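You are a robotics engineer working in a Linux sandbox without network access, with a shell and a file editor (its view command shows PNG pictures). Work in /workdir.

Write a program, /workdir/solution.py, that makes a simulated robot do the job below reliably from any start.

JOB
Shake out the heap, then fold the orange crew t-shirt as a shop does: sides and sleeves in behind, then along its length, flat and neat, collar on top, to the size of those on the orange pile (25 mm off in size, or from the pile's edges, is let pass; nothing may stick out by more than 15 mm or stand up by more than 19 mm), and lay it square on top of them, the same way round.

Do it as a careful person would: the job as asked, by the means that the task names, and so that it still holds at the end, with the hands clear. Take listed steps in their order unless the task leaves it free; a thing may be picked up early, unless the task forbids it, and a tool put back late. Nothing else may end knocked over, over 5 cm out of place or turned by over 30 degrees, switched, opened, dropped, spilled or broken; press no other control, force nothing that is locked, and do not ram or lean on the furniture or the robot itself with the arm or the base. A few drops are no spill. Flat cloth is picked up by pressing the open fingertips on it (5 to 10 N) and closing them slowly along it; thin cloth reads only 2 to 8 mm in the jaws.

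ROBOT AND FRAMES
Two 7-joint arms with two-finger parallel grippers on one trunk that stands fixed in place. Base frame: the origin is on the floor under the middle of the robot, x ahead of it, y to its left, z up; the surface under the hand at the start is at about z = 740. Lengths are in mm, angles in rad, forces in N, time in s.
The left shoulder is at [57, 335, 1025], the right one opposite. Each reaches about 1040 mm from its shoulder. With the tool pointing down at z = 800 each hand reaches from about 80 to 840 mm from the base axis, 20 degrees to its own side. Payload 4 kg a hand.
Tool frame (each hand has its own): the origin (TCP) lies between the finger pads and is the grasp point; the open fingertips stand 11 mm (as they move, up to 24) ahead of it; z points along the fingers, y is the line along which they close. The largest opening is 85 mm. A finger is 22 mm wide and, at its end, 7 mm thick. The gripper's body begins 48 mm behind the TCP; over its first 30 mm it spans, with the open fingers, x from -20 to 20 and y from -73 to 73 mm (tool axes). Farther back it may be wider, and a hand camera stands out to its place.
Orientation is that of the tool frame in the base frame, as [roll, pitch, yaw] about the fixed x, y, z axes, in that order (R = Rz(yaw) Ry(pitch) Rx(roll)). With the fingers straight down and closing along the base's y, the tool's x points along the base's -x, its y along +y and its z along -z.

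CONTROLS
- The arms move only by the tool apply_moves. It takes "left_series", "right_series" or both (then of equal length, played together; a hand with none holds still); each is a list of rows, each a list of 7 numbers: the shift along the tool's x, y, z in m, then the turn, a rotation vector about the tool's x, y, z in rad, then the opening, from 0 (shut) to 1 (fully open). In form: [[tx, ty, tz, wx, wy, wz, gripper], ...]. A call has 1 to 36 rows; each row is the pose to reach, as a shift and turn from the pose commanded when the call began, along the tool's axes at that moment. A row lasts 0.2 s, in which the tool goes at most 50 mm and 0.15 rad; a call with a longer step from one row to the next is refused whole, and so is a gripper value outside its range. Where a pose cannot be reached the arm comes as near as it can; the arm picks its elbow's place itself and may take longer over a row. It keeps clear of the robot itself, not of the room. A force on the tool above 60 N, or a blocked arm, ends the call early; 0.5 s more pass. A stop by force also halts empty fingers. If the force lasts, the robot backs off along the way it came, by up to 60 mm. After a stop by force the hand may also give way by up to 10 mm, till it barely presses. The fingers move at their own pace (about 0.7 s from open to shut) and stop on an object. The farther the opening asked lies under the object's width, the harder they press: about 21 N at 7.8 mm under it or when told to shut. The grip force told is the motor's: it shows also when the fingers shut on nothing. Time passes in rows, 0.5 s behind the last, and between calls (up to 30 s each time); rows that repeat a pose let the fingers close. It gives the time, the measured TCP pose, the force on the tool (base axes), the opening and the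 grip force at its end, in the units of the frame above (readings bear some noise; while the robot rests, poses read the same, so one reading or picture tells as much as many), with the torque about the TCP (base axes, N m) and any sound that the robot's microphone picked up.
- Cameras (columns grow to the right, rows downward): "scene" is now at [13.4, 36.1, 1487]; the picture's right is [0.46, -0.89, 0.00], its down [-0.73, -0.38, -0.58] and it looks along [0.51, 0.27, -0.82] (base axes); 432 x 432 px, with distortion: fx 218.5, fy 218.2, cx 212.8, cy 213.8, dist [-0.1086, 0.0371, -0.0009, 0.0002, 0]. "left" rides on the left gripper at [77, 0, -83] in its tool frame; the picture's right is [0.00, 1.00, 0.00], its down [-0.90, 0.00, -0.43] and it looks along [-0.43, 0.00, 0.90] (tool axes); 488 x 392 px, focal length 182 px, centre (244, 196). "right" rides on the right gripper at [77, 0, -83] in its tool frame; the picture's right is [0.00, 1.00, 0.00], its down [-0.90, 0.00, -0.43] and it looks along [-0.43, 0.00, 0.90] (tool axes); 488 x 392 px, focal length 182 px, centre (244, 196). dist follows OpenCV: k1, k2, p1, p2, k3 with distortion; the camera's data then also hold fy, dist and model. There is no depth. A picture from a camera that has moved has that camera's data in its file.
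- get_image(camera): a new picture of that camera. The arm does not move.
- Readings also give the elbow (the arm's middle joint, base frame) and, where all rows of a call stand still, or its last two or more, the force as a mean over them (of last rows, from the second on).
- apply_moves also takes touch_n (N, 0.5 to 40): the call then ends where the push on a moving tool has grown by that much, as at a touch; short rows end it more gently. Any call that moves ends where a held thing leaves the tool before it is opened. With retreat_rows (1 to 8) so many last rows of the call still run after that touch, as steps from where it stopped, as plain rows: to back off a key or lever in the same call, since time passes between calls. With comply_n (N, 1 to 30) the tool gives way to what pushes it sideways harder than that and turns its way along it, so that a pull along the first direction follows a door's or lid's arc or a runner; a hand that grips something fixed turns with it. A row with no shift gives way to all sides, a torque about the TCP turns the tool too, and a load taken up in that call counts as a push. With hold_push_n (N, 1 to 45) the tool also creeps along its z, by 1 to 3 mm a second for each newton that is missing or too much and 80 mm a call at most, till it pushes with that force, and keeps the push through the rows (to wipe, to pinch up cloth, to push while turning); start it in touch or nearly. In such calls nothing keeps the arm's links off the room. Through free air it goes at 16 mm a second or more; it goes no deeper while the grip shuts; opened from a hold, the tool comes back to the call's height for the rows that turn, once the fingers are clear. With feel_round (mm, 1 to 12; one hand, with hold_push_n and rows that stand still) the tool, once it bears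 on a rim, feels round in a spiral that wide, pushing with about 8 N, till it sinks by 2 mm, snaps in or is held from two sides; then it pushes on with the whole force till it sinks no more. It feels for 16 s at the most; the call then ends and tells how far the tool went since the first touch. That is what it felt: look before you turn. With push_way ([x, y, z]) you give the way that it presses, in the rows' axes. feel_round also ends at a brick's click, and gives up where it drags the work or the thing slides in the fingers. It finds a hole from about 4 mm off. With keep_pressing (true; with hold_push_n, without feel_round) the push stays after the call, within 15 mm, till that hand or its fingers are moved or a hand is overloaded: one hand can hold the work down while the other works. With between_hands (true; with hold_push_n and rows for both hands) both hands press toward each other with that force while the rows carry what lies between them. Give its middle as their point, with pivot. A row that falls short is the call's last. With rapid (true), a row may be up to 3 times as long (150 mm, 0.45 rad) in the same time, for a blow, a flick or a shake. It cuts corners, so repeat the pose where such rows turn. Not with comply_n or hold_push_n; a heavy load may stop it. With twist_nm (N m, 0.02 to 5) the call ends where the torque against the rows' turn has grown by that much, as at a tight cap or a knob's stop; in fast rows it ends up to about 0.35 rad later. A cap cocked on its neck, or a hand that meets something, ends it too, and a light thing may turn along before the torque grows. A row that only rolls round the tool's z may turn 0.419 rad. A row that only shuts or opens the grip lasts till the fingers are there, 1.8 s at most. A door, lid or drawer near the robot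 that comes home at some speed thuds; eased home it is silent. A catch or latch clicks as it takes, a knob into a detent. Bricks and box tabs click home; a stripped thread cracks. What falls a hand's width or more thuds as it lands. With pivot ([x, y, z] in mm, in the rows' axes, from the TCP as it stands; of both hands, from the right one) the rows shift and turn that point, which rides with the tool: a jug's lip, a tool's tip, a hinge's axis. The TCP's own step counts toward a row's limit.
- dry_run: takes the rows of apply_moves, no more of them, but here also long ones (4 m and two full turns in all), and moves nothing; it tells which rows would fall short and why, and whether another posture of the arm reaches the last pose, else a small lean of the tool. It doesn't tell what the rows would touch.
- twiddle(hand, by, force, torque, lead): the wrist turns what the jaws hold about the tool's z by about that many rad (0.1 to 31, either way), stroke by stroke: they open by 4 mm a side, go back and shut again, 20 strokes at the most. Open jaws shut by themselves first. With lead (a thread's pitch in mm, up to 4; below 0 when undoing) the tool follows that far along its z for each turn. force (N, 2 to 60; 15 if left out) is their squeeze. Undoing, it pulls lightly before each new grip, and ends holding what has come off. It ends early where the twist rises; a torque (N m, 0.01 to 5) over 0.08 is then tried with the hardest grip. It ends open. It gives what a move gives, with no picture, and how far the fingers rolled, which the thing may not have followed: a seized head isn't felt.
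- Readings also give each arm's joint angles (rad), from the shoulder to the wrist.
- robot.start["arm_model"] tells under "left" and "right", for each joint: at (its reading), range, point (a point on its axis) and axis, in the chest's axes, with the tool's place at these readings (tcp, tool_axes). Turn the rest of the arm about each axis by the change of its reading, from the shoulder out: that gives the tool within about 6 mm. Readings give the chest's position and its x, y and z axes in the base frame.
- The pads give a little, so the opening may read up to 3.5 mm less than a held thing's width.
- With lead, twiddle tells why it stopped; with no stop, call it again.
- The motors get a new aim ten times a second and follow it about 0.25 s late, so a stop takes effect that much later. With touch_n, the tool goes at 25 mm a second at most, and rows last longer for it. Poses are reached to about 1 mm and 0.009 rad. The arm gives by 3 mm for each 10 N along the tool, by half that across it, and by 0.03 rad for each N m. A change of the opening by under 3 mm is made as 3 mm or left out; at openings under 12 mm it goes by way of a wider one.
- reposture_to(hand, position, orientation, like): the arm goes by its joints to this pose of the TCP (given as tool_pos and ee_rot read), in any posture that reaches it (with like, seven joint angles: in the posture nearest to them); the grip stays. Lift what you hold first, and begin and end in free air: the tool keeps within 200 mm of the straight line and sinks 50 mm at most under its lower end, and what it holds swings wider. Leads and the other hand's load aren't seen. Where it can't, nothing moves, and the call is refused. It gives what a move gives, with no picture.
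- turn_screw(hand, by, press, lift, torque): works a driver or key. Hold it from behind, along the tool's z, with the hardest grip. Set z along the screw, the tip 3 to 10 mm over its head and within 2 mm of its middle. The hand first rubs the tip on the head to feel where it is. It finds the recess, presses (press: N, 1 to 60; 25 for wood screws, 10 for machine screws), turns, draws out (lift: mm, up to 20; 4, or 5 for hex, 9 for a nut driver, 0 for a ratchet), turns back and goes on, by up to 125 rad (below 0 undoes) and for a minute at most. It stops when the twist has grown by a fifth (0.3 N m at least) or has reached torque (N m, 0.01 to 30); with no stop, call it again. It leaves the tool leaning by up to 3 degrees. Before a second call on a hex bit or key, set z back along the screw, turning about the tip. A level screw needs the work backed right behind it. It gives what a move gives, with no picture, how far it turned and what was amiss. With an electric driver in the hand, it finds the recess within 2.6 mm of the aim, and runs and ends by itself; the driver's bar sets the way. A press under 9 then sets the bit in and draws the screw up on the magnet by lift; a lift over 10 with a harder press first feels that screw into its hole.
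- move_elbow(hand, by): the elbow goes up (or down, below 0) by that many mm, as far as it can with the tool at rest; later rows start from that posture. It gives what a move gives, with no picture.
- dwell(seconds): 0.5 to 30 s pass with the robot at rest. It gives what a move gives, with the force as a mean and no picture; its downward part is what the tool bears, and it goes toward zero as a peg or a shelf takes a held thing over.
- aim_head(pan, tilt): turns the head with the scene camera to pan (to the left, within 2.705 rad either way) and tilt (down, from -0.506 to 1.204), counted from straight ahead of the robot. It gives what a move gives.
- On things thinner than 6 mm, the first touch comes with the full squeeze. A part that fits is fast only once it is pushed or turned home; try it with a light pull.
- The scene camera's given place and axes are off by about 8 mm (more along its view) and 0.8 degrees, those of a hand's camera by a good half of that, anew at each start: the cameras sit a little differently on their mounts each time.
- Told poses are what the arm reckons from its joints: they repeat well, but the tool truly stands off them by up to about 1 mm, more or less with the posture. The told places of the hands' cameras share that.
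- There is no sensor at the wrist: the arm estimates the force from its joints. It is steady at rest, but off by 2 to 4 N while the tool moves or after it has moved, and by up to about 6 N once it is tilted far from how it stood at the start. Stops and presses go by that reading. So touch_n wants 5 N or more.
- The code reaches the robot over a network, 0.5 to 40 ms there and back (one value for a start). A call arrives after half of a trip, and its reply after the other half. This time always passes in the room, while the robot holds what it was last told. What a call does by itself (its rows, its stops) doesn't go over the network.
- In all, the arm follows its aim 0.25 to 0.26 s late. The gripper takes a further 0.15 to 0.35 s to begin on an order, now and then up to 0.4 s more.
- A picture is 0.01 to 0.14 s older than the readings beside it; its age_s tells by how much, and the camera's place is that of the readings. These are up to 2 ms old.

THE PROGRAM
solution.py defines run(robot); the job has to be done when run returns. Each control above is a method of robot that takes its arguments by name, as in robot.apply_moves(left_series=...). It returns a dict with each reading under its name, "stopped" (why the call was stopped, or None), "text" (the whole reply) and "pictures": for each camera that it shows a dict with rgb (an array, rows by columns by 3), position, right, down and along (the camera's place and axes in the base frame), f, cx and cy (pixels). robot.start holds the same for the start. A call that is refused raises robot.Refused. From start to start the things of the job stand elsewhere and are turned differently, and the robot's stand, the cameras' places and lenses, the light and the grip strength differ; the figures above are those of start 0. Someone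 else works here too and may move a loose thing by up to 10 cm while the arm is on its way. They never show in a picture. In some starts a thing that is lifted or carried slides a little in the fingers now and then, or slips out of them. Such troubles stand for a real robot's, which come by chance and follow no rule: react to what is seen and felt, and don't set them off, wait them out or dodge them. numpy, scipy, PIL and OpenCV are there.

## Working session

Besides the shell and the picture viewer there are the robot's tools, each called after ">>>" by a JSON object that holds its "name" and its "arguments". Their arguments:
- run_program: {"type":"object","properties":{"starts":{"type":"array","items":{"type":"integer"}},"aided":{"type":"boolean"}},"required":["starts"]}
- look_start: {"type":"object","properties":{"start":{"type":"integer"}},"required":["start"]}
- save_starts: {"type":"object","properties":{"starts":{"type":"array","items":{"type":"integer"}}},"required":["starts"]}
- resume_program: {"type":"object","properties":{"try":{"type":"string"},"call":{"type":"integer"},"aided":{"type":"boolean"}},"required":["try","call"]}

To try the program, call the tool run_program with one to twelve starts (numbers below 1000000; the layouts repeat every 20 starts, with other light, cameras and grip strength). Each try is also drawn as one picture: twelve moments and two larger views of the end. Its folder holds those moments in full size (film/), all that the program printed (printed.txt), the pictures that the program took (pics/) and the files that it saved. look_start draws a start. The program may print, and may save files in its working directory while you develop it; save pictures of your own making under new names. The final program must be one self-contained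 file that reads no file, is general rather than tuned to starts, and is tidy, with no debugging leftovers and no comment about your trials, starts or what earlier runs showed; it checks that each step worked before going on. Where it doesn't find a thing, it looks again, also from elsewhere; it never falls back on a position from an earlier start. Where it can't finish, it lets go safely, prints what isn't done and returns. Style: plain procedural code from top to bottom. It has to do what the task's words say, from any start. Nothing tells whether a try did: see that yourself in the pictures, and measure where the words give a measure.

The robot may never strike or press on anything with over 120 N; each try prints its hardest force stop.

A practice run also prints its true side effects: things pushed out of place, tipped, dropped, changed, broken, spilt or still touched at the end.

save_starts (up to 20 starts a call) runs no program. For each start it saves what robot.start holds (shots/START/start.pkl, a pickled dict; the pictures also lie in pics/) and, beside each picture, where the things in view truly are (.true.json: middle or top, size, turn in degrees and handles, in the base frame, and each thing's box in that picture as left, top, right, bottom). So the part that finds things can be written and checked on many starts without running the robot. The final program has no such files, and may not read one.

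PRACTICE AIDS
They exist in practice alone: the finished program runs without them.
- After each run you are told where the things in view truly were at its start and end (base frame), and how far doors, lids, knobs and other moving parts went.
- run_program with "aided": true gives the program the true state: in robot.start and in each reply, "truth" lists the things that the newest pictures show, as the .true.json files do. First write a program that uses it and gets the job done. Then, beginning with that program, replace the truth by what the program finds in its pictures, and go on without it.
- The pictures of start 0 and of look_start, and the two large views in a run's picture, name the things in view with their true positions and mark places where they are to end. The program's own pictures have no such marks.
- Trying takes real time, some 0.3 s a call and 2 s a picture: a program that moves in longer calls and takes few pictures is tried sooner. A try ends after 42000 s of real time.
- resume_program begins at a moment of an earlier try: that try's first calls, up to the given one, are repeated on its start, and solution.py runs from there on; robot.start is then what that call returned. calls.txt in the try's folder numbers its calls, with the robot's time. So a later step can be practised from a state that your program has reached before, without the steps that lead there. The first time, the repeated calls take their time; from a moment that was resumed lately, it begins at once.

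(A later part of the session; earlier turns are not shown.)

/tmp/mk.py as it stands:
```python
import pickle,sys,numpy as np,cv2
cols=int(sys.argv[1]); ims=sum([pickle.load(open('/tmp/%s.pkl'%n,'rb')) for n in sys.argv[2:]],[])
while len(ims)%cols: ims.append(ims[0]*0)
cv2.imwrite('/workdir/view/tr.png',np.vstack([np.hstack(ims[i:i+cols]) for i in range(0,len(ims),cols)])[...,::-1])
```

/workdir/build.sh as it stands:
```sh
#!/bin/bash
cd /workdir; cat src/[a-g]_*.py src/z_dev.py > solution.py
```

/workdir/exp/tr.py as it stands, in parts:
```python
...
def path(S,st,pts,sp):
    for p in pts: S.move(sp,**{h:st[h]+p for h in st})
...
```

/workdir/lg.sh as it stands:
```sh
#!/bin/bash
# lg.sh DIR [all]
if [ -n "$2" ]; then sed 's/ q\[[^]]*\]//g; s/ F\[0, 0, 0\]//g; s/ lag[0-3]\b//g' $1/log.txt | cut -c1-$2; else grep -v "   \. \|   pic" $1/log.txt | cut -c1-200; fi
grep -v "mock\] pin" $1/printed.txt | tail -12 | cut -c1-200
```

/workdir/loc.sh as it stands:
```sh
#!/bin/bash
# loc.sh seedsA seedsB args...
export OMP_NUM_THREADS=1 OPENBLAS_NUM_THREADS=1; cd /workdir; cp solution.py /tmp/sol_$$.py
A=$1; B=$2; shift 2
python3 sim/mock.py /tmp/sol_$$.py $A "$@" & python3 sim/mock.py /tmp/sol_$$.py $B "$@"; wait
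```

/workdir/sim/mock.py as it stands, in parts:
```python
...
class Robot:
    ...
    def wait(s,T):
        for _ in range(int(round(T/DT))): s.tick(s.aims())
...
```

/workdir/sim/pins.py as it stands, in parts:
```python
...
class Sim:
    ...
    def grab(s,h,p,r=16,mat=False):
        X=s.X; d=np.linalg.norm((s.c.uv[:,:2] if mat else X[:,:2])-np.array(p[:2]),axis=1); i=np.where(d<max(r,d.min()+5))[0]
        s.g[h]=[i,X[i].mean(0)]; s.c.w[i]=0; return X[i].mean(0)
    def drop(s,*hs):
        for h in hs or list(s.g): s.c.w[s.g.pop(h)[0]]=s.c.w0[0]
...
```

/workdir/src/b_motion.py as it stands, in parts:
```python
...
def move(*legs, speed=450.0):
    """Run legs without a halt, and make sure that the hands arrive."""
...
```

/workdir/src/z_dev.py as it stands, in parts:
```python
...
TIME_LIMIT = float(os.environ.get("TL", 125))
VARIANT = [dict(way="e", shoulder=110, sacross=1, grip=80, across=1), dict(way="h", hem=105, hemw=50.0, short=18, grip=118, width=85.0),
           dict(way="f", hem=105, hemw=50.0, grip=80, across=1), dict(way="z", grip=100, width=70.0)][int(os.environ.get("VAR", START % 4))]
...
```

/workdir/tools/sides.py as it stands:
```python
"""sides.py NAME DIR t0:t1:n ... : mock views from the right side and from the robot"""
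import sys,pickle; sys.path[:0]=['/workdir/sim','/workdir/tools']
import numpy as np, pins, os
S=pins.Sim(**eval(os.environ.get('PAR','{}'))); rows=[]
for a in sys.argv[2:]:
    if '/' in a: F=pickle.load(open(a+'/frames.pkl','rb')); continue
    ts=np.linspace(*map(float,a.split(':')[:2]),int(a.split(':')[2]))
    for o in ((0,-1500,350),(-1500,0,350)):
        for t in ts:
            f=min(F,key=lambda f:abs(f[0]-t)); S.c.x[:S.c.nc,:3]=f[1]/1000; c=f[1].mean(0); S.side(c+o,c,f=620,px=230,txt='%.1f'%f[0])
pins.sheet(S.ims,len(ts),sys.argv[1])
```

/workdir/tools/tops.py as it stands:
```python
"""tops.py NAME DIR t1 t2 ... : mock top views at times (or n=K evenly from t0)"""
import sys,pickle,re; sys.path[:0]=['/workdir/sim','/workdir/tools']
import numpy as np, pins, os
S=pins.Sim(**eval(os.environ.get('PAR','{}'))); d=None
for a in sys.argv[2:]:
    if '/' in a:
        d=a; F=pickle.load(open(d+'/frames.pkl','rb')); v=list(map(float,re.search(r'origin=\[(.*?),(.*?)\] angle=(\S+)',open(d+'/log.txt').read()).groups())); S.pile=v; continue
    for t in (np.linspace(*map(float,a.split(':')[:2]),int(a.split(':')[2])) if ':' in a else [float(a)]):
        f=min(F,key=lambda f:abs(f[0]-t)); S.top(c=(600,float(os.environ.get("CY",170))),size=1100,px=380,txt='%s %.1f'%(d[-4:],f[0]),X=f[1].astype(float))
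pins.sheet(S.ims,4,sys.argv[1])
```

View /workdir/view/tp.png

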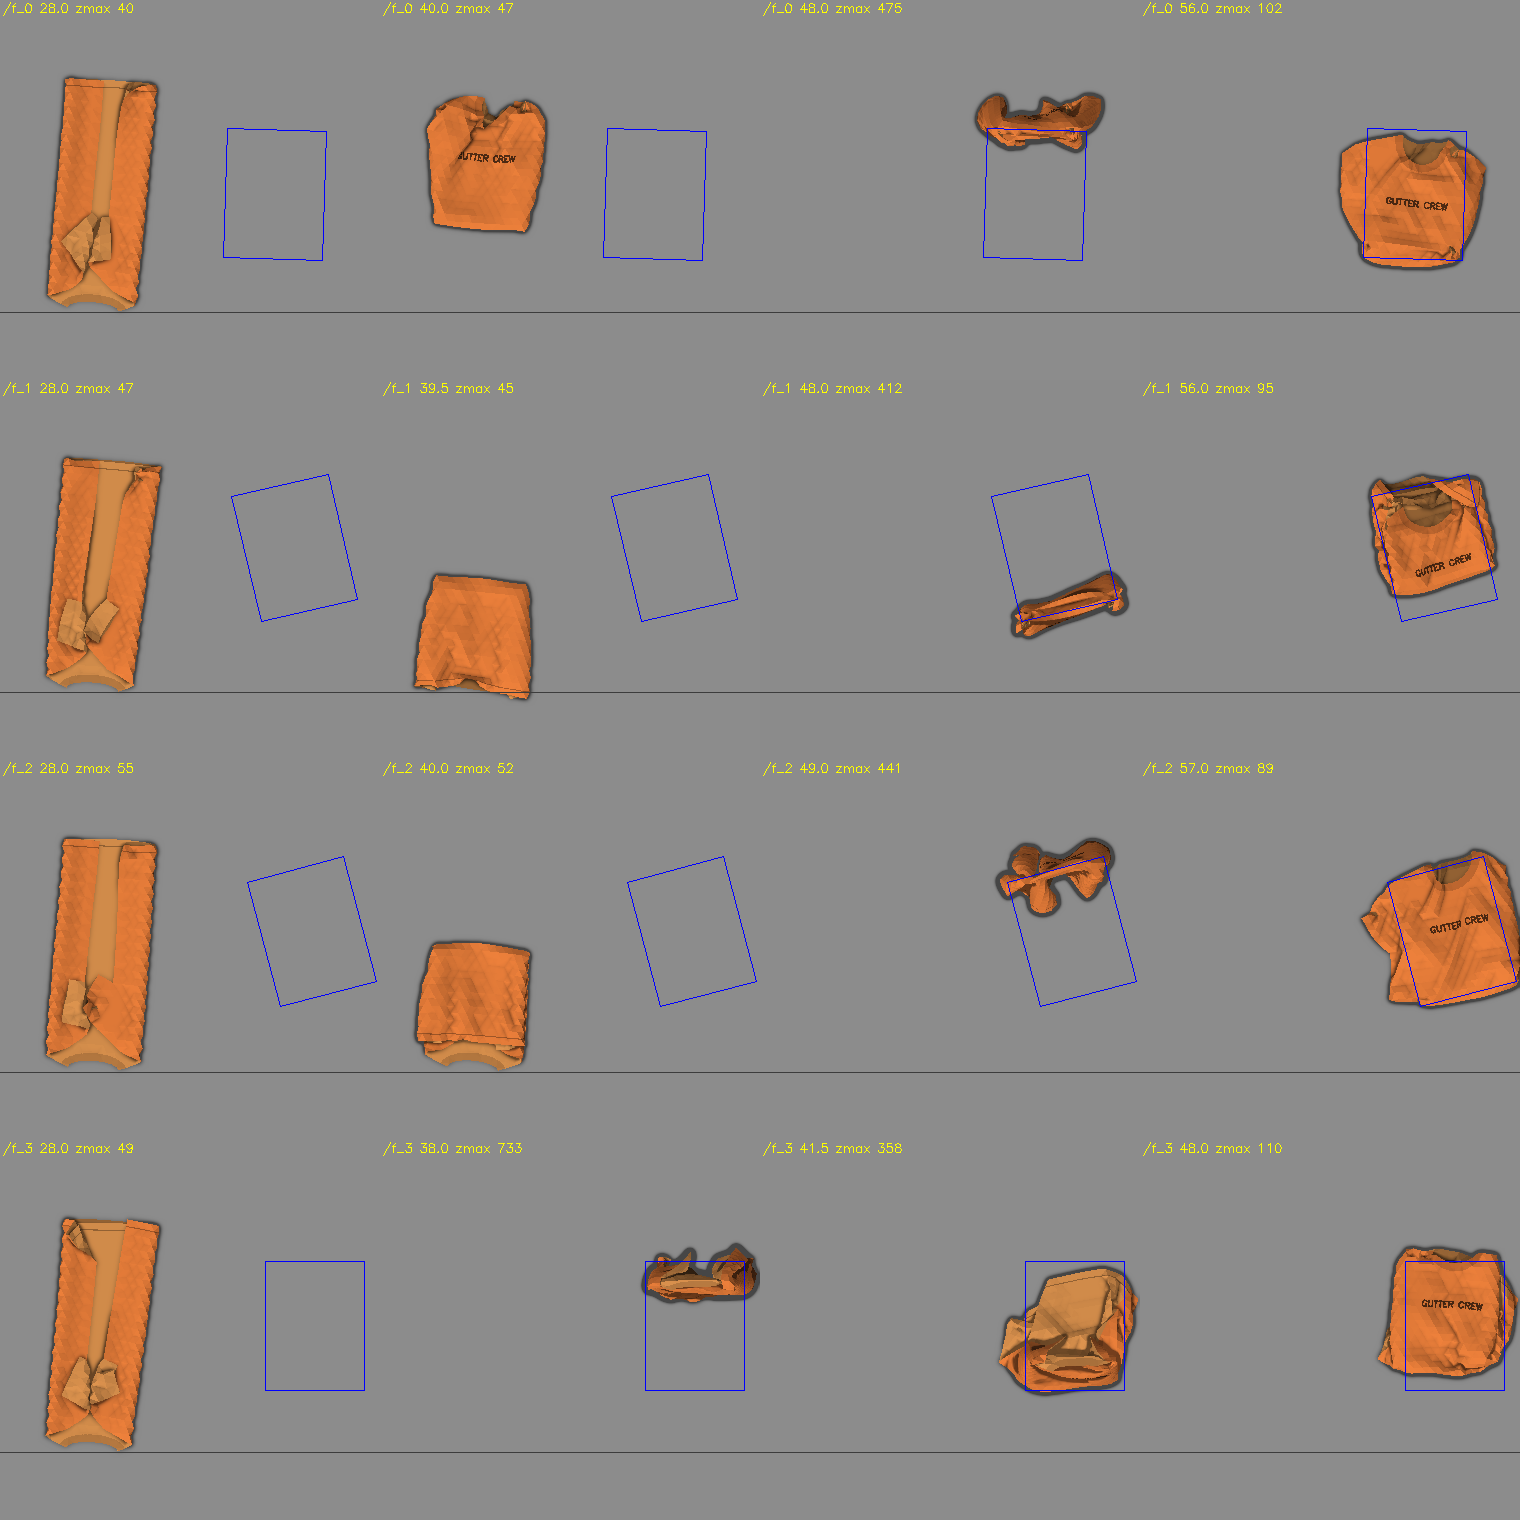

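```bash
cd /workdir; sed -i 's/short=18, grip=118/short=4, grip=118/' src/z_dev.py; ./build.sh; time timeout 570 ./loc.sh 0 1 aided=1; ./lg.sh local/m_0; ./lg.sh local/m_1
```

```text
4.9 pile {origin=[587,-196] angle=-0.03 size=[364,280] top=779}
6.4 FIT {score=377 origin=[1001,181] angle=1.03 ink=0.00 face=0 area=61 neck=0.00 sh=[0.35,0.00] sl=[0.63,0.00] side=[0.08,0.00] hem=[0.00,0.00]}
7.7 pinch {right=[408,379]} 50
15.1 hang right 713
18.0 pinch {left=[666,201]} 50
26.3 span 603 715 715
28.8 depth 390
36.1 FIT {score=786 origin=[1029,601] angle=2.39 ink=0.00 face=0 area=195 neck=0.90 sh=[0.11,0.98] sl=[0.07,0.70] side=[0.00,0.18] hem=[0.00,0.18]}
36.1 pinch {left=[466,307] right=[768,23]} 46
44.1 span 364 474 424
54.4 FIT {score=702 origin=[366,270] angle=-1.50 ink=2232 face=1 area=275 neck=0.00 sh=[0.00,0.00] sl=[0.22,0.01] side=[0.93,0.18] hem=[0.97,0.02]}
54.4 corners {left=[369,505] right=[411,124]} 383 2034
54.4 pinch {left=[369,505] right=[411,124]} 40
62.0 span 353 453 369
72.3 FIT {score=649 origin=[697,692] angle=3.03 ink=0.00 face=0 area=251 neck=0.59 sh=[0.67,0.81] sl=[0.04,0.38] side=[0.47,0.03] hem=[0.00,0.00]}
72.3 pinch {left=[424,119] right=[768,53]} 46
80.5 span 300 410 335
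90.9 FIT {score=620 origin=[323,394] angle=-1.90 ink=0.00 face=0 area=226 neck=0.51 sh=[0.22,0.92] sl=[0.15,0.14] side=[0.14,0.45] hem=[0.00,0.00]}
90.9 corners {left=[489,499] right=[468,97]} 403 0.00
92.0 pinch {right=[509,71]} 50
98.8 hang right 741
101.7 pinch {left=[683,170]} 50
108.8 span 631 715 655
111.5 depth 458
120.9 repose right [0.75,0.11,-0.04,1.36,-0.09,1.26,0.22] [380,29,1193]
120.9 FIT {score=692 origin=[992,70] angle=0.49 ink=1746 face=1 area=189 neck=0.54 sh=[0.98,0.64] sl=[0.42,0.01] side=[0.08,0.00] hem=[0.00,0.00]}
122.2 pinch {left=[588,591]} 50
130.2 hang left 729
133.1 pinch {right=[675,417]} 50
139.3 span 619 715 605
142.0 depth 450
149.2 FIT {score=650 origin=[643,680] angle=-2.64 ink=0.00 face=0 area=217 neck=0.20 sh=[0.00,0.90] sl=[0.00,0.72] side=[0.00,0.44] hem=[0.00,0.28]}
out of time
END t=150 active=122 real=196 maxF=24 {'arms': (145, 77.2), 'mast': (75, 84.2), 'table': (-15, 69.0), 'wall': (112, 70.4), 'self': (154, 0.2)}
4.9 pile {origin=[664,-253] angle=0.23 size=[363,281] top=779}
6.4 FIT {score=423 origin=[960,57] angle=0.97 ink=0.00 face=0 area=71 neck=0.43 sh=[0.81,0.00] sl=[0.28,0.00] side=[0.00,0.00] hem=[0.00,0.00]}
7.5 pinch {right=[351,104]} 50
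14.3 hang right 741
17.2 pinch {left=[712,28]} 50
24.5 span 631 715 644
26.8 depth 354
33.9 FIT {score=1270 origin=[974,556] angle=2.31 ink=0.00 face=0 area=216 neck=0.90 sh=[0.95,0.94] sl=[0.07,0.96] side=[0.00,0.70] hem=[0.00,0.11]}
33.9 pinch {left=[391,305] right=[670,-0.92]} 46
41.5 span 364 474 414
51.9 FIT {score=785 origin=[275,260] angle=-1.59 ink=0.00 face=-1 area=289 neck=0.79 sh=[0.77,0.12] sl=[0.35,0.11] side=[0.35,0.50] hem=[0.00,0.02]}
51.9 corners {left=[363,409] right=[390,19]} 391 2241
51.9 pinch {left=[363,409] right=[390,19]} 40
59.7 span 361 461 392
70.3 FIT {score=792 origin=[1026,291] angle=1.48 ink=0.00 face=-1 area=277 neck=0.74 sh=[0.92,0.06] sl=[0.12,0.26] side=[0.70,0.26] hem=[0.01,0.00]}
71.4 pinch {right=[489,81]} 50
79.1 hang right 585
82.2 pinch {left=[661,118]} 50
90.3 hang left 665
93.2 pinch {right=[650,294]} 50
100.9 hang right 697
103.8 pinch {left=[638,197]} 50
112.1 span 587 715 682
114.8 depth 334
121.6 FIT {score=547 origin=[1024,567] angle=2.10 ink=0.00 face=0 area=175 neck=0.45 sh=[0.19,0.77] sl=[0.18,0.11] side=[0.00,0.56] hem=[0.00,0.00]}
122.9 pinch {left=[452,520]} 50
130.7 hang left 765
133.4 pinch {right=[550,399]} 50
140.0 span 650 715 636
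142.5 depth 282
149.2 FIT {score=682 origin=[1075,358] angle=1.61 ink=0.00 face=0 area=155 neck=0.72 sh=[0.86,0.49] sl=[0.47,0.09] side=[0.00,0.00] hem=[0.00,0.00]}
out of time
END t=150 active=134 real=218 maxF=30 {'arms': (97, 85.8), 'mast': (105, 63.6), 'table': (-16, 67.0), 'wall': (111, 68.4), 'self': (141, 54.0)}
real	3m39.673s
user	6m51.809s
sys	0m0.773s
```

```bash
cd /workdir; python3 tools/tops.py tp local/m_0 36 54 72 90 local/m_1 33.5 51.5 70 121;  python3 tools/sides.py sd local/m_1 43:49:7 62:68:7
```

```text
(no output)
```

View /workdir/view/tp.png

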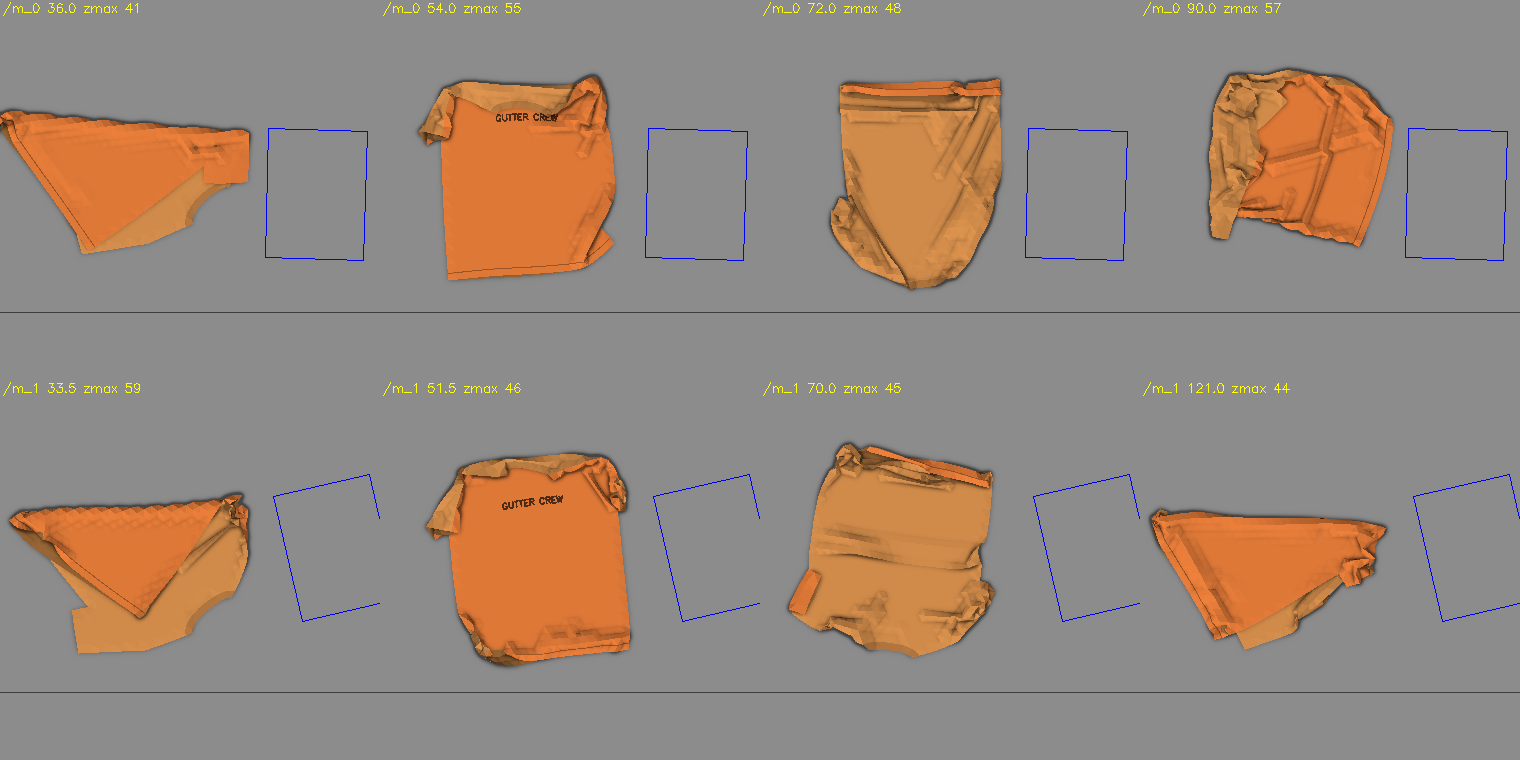

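```bash
cd /workdir; ls -lt exp | head -30; sed -n 1,80p sim/cloth.py | cut -c1-260; grep -n "PAR" sim/cloth.py | head -3
```

```text
total 12
-rw-r--r-- 1 agent agent 1925 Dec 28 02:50 tr2.py
-rw-r--r-- 1 agent agent 4261 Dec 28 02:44 tr.py
import numpy as np, cv2, os
from scipy.spatial import Delaunay
import jit
K=jit.build(os.path.dirname(os.path.abspath(__file__))+'/kern.py')
GEO=dict(hem=(255,0),pit=(255,415),cuff=(298,392),tip=(365,500),sh=(210,620),neck=(75,672),fd=85,bd=22)
PAR=dict(h=24.,B=8e-6,rho=0.2,th=0.0024,mu_c=0.5,mu_t=0.5,mu_g=1.5,damp=1.2,air=0.25,bd=0.02,comp=0.01,sq=0)
def seg(a,b,h):
    a,b=np.array(a,float),np.array(b,float); n=max(1,int(round(np.linalg.norm(b-a)/h))); return [a+(b-a)*k/n for k in range(n)]
def mesh(g,h,sq=0):
    m=lambda p:(-p[0],p[1]); pts=[]; tris=[]; side=[]; idx={}
    for s,dep in ((0,g['fd']),(1,g['bd'])):
        B=[]; nx,ny=g['neck']; na=int(round((np.pi*(nx+dep)/2+20)/h/2))*2
        arc=[np.array([nx*np.cos(t),ny-dep*np.sin(t)]) for t in np.linspace(0,np.pi,na+1)[:-1]]
        R=[g[k] for k in('hem','pit','cuff','tip','sh','neck')]; Lf=[m(p) for p in R[::-1]]
        for i in range(5): B+=[(p,i!=2 or k==0) for k,p in enumerate(seg(R[i],R[i+1],h))]
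        B+=[(p,k==0) for k,p in enumerate(arc)]
        for i in range(5): B+=[(p,i!=2 or k==0) for k,p in enumerate(seg(Lf[i],Lf[i+1],h))]
        B+=[(p,k==0) for k,p in enumerate(seg(Lf[-1],R[0],h))]
        poly=np.array([p for p,_ in B],np.float32); P=list(B)
        hx=510/round(510/h); hy=415/round(415/h)
        for j,y in enumerate(np.arange(hy,900,hy) if sq else np.arange(h*.866,900,h*.866)):
            for x in (np.arange(-30,30)*hx-255%hx*0+(round(510/h)%2)*hx/2 if sq else np.arange(-30,30)*h+(j%2)*h/2):
                if cv2.pointPolygonTest(poly,(float(x),float(y)),True)>.55*h: P.append((np.array([x,y]),False))
        ids=[]
        for p,sh in P:
            k=(round(p[0],2),round(p[1],2),-1 if sh else s)
            if k not in idx: idx[k]=len(pts); pts.append([p[0],p[1],0 if sh else 1-2*s])
            ids.append(idx[k])
        Q=np.array([p for p,_ in P])
        Qd=Q+(np.c_[np.cos(np.pi*Q[:,1]/hy)*np.cos(np.pi*(Q[:,0]+255)/hx)*0+np.cos(np.pi*Q[:,1]/hy)*.01,0*Q[:,0]] if sq else 0)
        for t in Delaunay(Qd).simplices:
            c=Q[t].mean(0)
            if cv2.pointPolygonTest(poly,(float(c[0]),float(c[1])),True)>1 and abs(np.linalg.det(Q[t[1:]]-Q[t[0]]))>5: tris.append([ids[k] for k in (t if s==0 else t[::-1])]); side.append(s)
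    tris=np.array(tris); side=np.array(side); pts=np.array(pts)
    _,keep=np.unique(np.sort(tris,1),axis=0,return_index=True)
    return pts,tris[np.sort(keep)].astype(np.int32),side[np.sort(keep)]
BOX=np.array([[x,y,z] for x in(0,1) for y in(0,1) for z in(0,1)],float)
BT=np.array([[0,1,3],[0,3,2],[4,6,7],[4,7,5],[0,4,5],[0,5,1],[2,3,7],[2,7,6],[0,2,6],[0,6,4],[1,5,7],[1,7,3]])
def tipz(w): return 11+57*(np.sqrt(1-(0.652-(85-w)/114)**2)-0.758)*13/13.5
def fingers(w):
    t=tipz(w); o=[]
    for s in(-1,1):
        o.append(BOX*[22,s*7,38]+[-11,s*w/2,t-38]); b=BOX*[24,s*16,40]+[-12,s*(w/2+3),t-78]; o.append(b)
    return np.vstack(o)
def v4(a): a=np.asarray(a,float); return np.ascontiguousarray(np.concatenate([a,np.zeros(a.shape[:-1]+(4-a.shape[-1],))],-1))
def edges(tr): return np.unique(np.sort(np.vstack([tr[:,[0,1]],tr[:,[1,2]],tr[:,[0,2]]]),1),axis=0)
class Cloth:
    def __init__(s,geo=GEO,par=PAR):
        s.geo,s.P=geo,par; s.uv,s.tr,s.side=mesh(geo,par['h'],par['sq']); s.nc=nc=len(s.uv); s.n=n=nc+64; U=s.uv[:,:2]/1000
        gt=np.vstack([BT+nc+8*k for k in range(8)]); s.alltr=np.vstack([s.tr,gt]).astype(np.int32)
        e=edges(s.tr); s.ne=len(e); s.el=np.linalg.norm(U[e[:,0]]-U[e[:,1]],axis=1); s.ed=np.vstack([e,edges(gt)]).astype(np.int32)
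        a,b=U[s.tr[:,1]]-U[s.tr[:,0]],U[s.tr[:,2]]-U[s.tr[:,0]]; ar=np.abs(a[:,0]*b[:,1]-a[:,1]*b[:,0])/2
        s.w0=np.r_[np.full(nc,nc/(ar.sum()*par['rho'])),np.zeros(64)]; s.w=s.w0.copy(); adj={}
        for k,t in enumerate(s.tr):
            for i in range(3): adj.setdefault(tuple(sorted((t[i],t[(i+1)%3]))),[]).append((k,t[(i+2)%3]))
        bi=[];bw=[]; cot=lambda a,b:a@b/abs(a[0]*b[1]-a[1]*b[0])
        for (i,j),l in adj.items():
            for p in range(len(l)):
              for q in range(p):
                if s.side[l[p][0]]!=s.side[l[q][0]]: continue
                c,d=l[p][1],l[q][1]; e0=U[j]-U[i]; c1,c2,c3,c4=cot(e0,U[c]-U[i]),cot(e0,U[d]-U[i]),cot(-e0,U[c]-U[j]),cot(-e0,U[d]-U[j])
                k=np.array([c3+c4,c1+c2,-c1-c3,-c2-c4])*np.sqrt(par['B']/(ar[l[p][0]]+ar[l[q][0]])); mx=np.abs(k).max(); lim=np.sqrt(par['B']/(.866*(par['h']/1000)**2))*2
                bi.append([i,j,c,d]); bw.append(k*min(1,lim/mx))
        s.bi=np.array(bi,np.int32); s.bw=np.array(bw); s.x=np.zeros((n,4)); s.v=np.zeros((n,4)); s.xp=s.x.copy(); s.fo=s.x.copy(); s.x[nc:,:3]=3+np.random.rand(64,3)*.01
        s.grp=np.r_[np.zeros(nc),np.repeat(np.arange(4),16)].astype(np.int32); s.out=np.zeros((8,4))
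        s.par=np.array([5e-4,par['th'],par['mu_c'],par['mu_t'],par['mu_g'],par['damp'],.74,par['comp'],1e-4]); s.cap=np.zeros((2,4)); s.ncap=0
        s.box=np.array([[.6425,-.21,1,0,.3975,1.,.74,.0],[9,9,1,0,.186,.143,.779,.7],[0.03,0,1,0,.125,.48,.85,.80]]).ravel()
        s.lo=np.zeros((len(s.ed),4)); s.hi=s.lo.copy(); s.st=np.zeros(16385,np.int32); s.it=np.zeros(600000,np.int32)
        s.ci=np.zeros((60000,4),np.int32); s.cw=np.zeros((60000,4)); s.cn=s.cw.copy(); s.hk=np.zeros(2*262144); s.hn=np.zeros((262144,4)); s.tick=5; s.m=0
        near=lambda p,sd=0:int(np.argmin(np.linalg.norm(s.uv-[p[0],p[1],sd],axis=1))); g=geo
        s.keys=[near((-g['hem'][0],0)),near(g['hem']),near((-g['tip'][0],g['tip'][1])),near(g['tip']),near((0,g['neck'][1]-g['bd']),-1)]
    def flat(s,c,yaw,up=1,z=745):
        u=s.uv[:,:2]-[0,s.geo['neck'][1]/2]; f=np.array([np.cos(yaw),np.sin(yaw)]); r=np.array([f[1],-f[0]])*up
        s.x[:s.nc,:2]=(c+u[:,:1]*r+u[:,1:]*f)/1000; s.x[:s.nc,2]=(z+up*s.uv[:,2]*1.5)/1000; s.v[:]=0
    def step(s,k=1):
        T=0.004; th=s.par[1]
        for _ in range(k):
            s.tick+=1
            K.grid(s.x,s.v,s.alltr,3,len(s.alltr),th+.001,T,s.lo,s.hi,s.st,s.it)
            m=K.vf(s.x,s.v,s.w,s.n,s.nc,s.alltr,th,T,s.lo,s.hi,s.st,s.it,s.ci,s.cw,s.cn,s.hk,s.hn,s.tick)
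6:PAR=dict(h=24.,B=8e-6,rho=0.2,th=0.0024,mu_c=0.5,mu_t=0.5,mu_g=1.5,damp=1.2,air=0.25,bd=0.02,comp=0.01,sq=0)
48:    def __init__(s,geo=GEO,par=PAR):
```

```bash
cd /workdir; cat > exp/lay.py <<'EOF'
import sys,os,pickle; sys.path[:0]=['/workdir/sim','/workdir/tools']
import numpy as np, pins, cv2
def load(S,d,t):
    F=pickle.load(open(d+'/frames.pkl','rb')); f=min(F,key=lambda f:abs(f[0]-t)); S.c.x[:S.c.nc,:3]=f[1]/1000; S.c.v[:]=0
def one(S,h,u,v,r=15):
    return S.grab(h,(u,v),r,mat=True)
def both(S,span):
    return lambda x,y,z,sp=450,sn=None:S.move(sp,a=(x,y+(sn or span)/2,z),b=(x,y-(sn or span)/2,z))
def hang(S,span,z,n=2):
    a,b=S.g['a'][1],S.g['b'][1]; S.move(500,a=a+[0,0,70],b=b+[0,0,70]); to=both(S,span); to(560,300,1130,550,span-50); to(560,300,z,550,span-30); to(560,300,z,100)
    for k in range(n): to(560,300,z-110,600); to(560,300,z,600)
    S.wait(.8); return to
def point(S,h,u,v,sd=None):
    i=[int(np.argmin(np.linalg.norm(S.c.uv[:,:2]-[u,v],axis=1)+99*(S.c.uv[:,2]*s<0))) for s in(1,-1)]; i=np.unique(i); S.g[h]=[i,S.X[i].mean(0)]; S.c.w[i]=0; return S.c.uv[i,:2].mean(0)
def Slay(S,kind,w=207):
    v=np.interp(w,[75,210,365],[672,620,500])-16; p=point(S,'a',w,v); q=point(S,'b',-w,v); span=np.linalg.norm(p-q)-3; to=hang(S,span,1430); d=v+15
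    if kind=='A':
        for g,h in [(0,d+20),(15,d-10),(110,d-40),(5+.5*d,.55*d),(530,115),(640,20)]: to(262+g,290,740+h)
    else:
        low=float(kind[1:]); to(225,290,740+d+30); to(225,290,740+low); to(400,290,740+.6*low); to(800,290,740+70); to(930,290,760)
    S.drop(); S.wait(.5)
def Nlay(S,kind,w=238):
    p=point(S,'a',w,20); q=point(S,'b',-w,20); span=np.linalg.norm(p-q)-3; to=hang(S,span,1470); d=667
    if kind=='A':
        for g,h in [(0,d+20),(15,d-10),(110,d-40),(.5*d,.55*d),(532,115),(642,20)]: to(255+g,310,740+h)
    elif kind=='B':
        to(225,310,740+d+20); to(225,310,740+d-70); to(330,310,740+d-90); to(620,310,740+.55*d); to(830,310,740+150); to(915,310,760)
    elif kind=='C':
        to(225,310,740+d+20); to(225,310,740+300); to(400,310,740+200); to(800,310,740+70); to(915,310,760)
    elif kind=='D':
        to(330,310,740+d+20); S.wait(.3); to(225,310,740+d+10,600); to(330,310,740+d-80,700); to(620,310,740+.52*d,700); to(830,310,740+130,700); to(915,310,760,500)
    S.drop(); S.wait(.5)
if __name__=='__main__':
    par=eval(sys.argv[2]); ims=[]
    for k in sys.argv[3:]:
        d,t,s,n=k.split(':'); S=pins.Sim(**par); load(S,'/workdir/local/'+d,float(t)); Slay(S,s); S.top((600,300),900,300,k); X=S.c.x.copy()
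        for m in n: S.c.x[:]=X; S.c.v[:]=0; Nlay(S,m); S.top((600,300),900,300,m)
        ims+=S.ims
    pickle.dump(ims,open('/tmp/%s.pkl'%sys.argv[1],'wb'))
EOF
export OMP_NUM_THREADS=1; time (python3 exp/lay.py A "{}" m_0:36:A:ABCD m_0:36:E350:ABCD & python3 exp/lay.py B "{}" m_1:33.5:A:ABCD m_1:33.5:E200:ABCD; wait); python3 /tmp/mk.py 5 A B
```

```text
Traceback (most recent call last):
  File "/workdir/exp/lay.py", line 37, in <module>
    for m in n: S.c.x[:]=X; S.c.v[:]=0; Nlay(S,m); S.top((600,300),900,300,m)
                                                   ~~~~~^^^^^^^^^^^^^^^^^^^^^
  File "/workdir/sim/pins.py", line 35, in top
    im=s.view(np.array([c[0],c[1],740+k*1e5]),np.array([0,0,-1.*k]),np.array([0,-1.*k,0]),1e5*px/size,px,px,X); P=lambda p:(int(px/2-k*(p[1]-c[1])*px/size),int(px/2-(p[0]-c[0])*px/size))
  File "/workdir/sim/pins.py", line 30, in view
    img=np.full((W*H,3),140.); img[m]=(q[:,2]*tx)[:,None]*np.where((sd==0)[:,None],[240,130,60],[225,150,80]); zz=np.where(m,zb,zb[m].max()+3).reshape(H,W).astype(np.float32)
                                                                                                                                ~~~~~~~~~^^
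ValueError: zero-size array to reduction operation maximum which has no identity

real	1m15.625s
user	1m39.240s
sys	0m0.136s
```

```bash
cd /workdir; sed -i 's/zz=np.where(m,zb,zb\[m\].max()+3)/zz=np.where(m,zb,zb[m].max(initial=0)+3)/' sim/pins.py; ls -la /tmp/A.pkl /tmp/B.pkl; python3 /tmp/mk.py 5 A
```

```text
-rw-r--r-- 1 agent agent 2160506 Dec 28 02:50 /tmp/A.pkl
-rw-r--r-- 1 agent agent 2700602 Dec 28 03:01 /tmp/B.pkl
```

```bash
cd /workdir; export OMP_NUM_THREADS=1; time (python3 exp/lay.py A "{}" m_0:36:A:ABCD & python3 exp/lay.py C "{}" m_0:36:E350:ABCD; wait); python3 /tmp/mk.py 5 A C B
```

```text
real	0m42.790s
user	1m21.902s
sys	0m0.103s
```

View /workdir/view/tr.png

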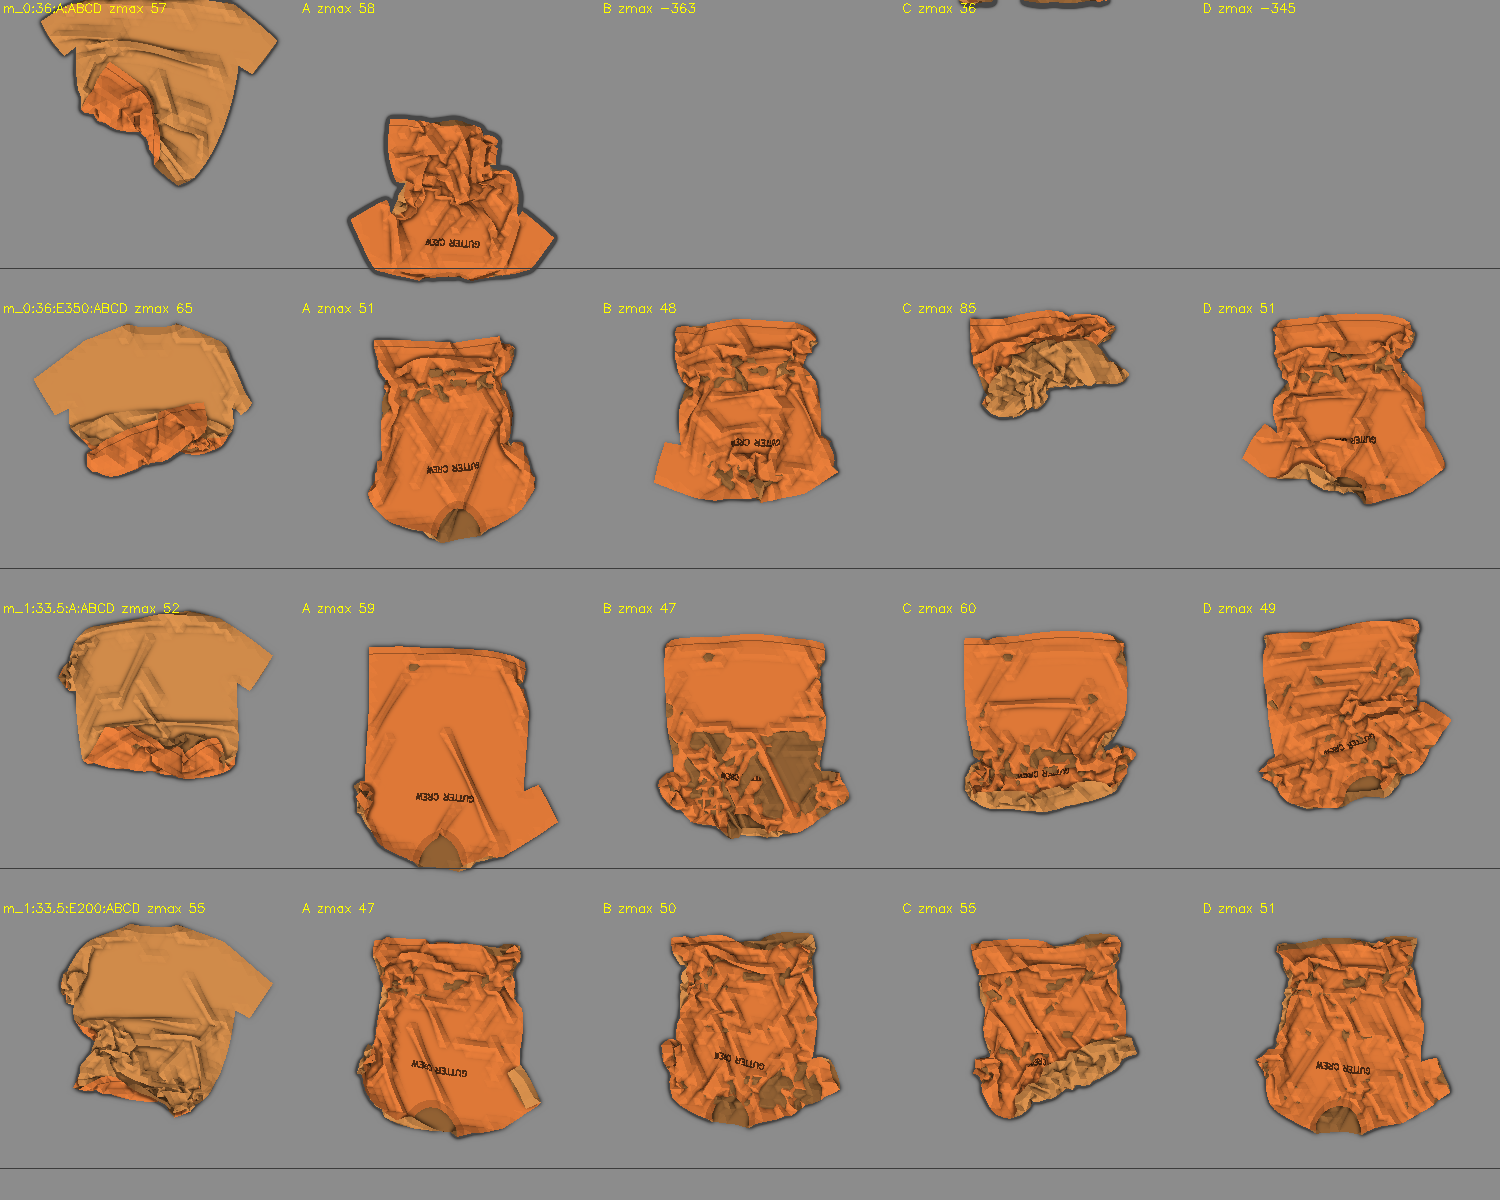

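```bash
cd /workdir; python3 - <<'EOF'
s=open('exp/lay.py').read()
s=s.replace("def hang(S,span,z,n=2):\n","def hang(S,span,z,n=2):\n    if S.g['a'][1][1]<S.g['b'][1][1]: S.g['a'],S.g['b']=S.g['b'],S.g['a']\n")
s=s.replace("S.c.v[:]=0\ndef one","S.c.v[:]=0; S.wait(.2)\ndef one")
open('exp/lay.py','w').write(s)
EOF
export OMP_NUM_THREADS=1; time (python3 exp/lay.py A "{}" m_0:36:A:ABD m_0:36:E400:ABD & python3 exp/lay.py B "{}" m_1:33.5:A:ABD m_1:33.5:E400:ABD; wait); python3 /tmp/mk.py 4 A B
```

```text
real	1m1.173s
user	2m0.812s
sys	0m0.146s
```

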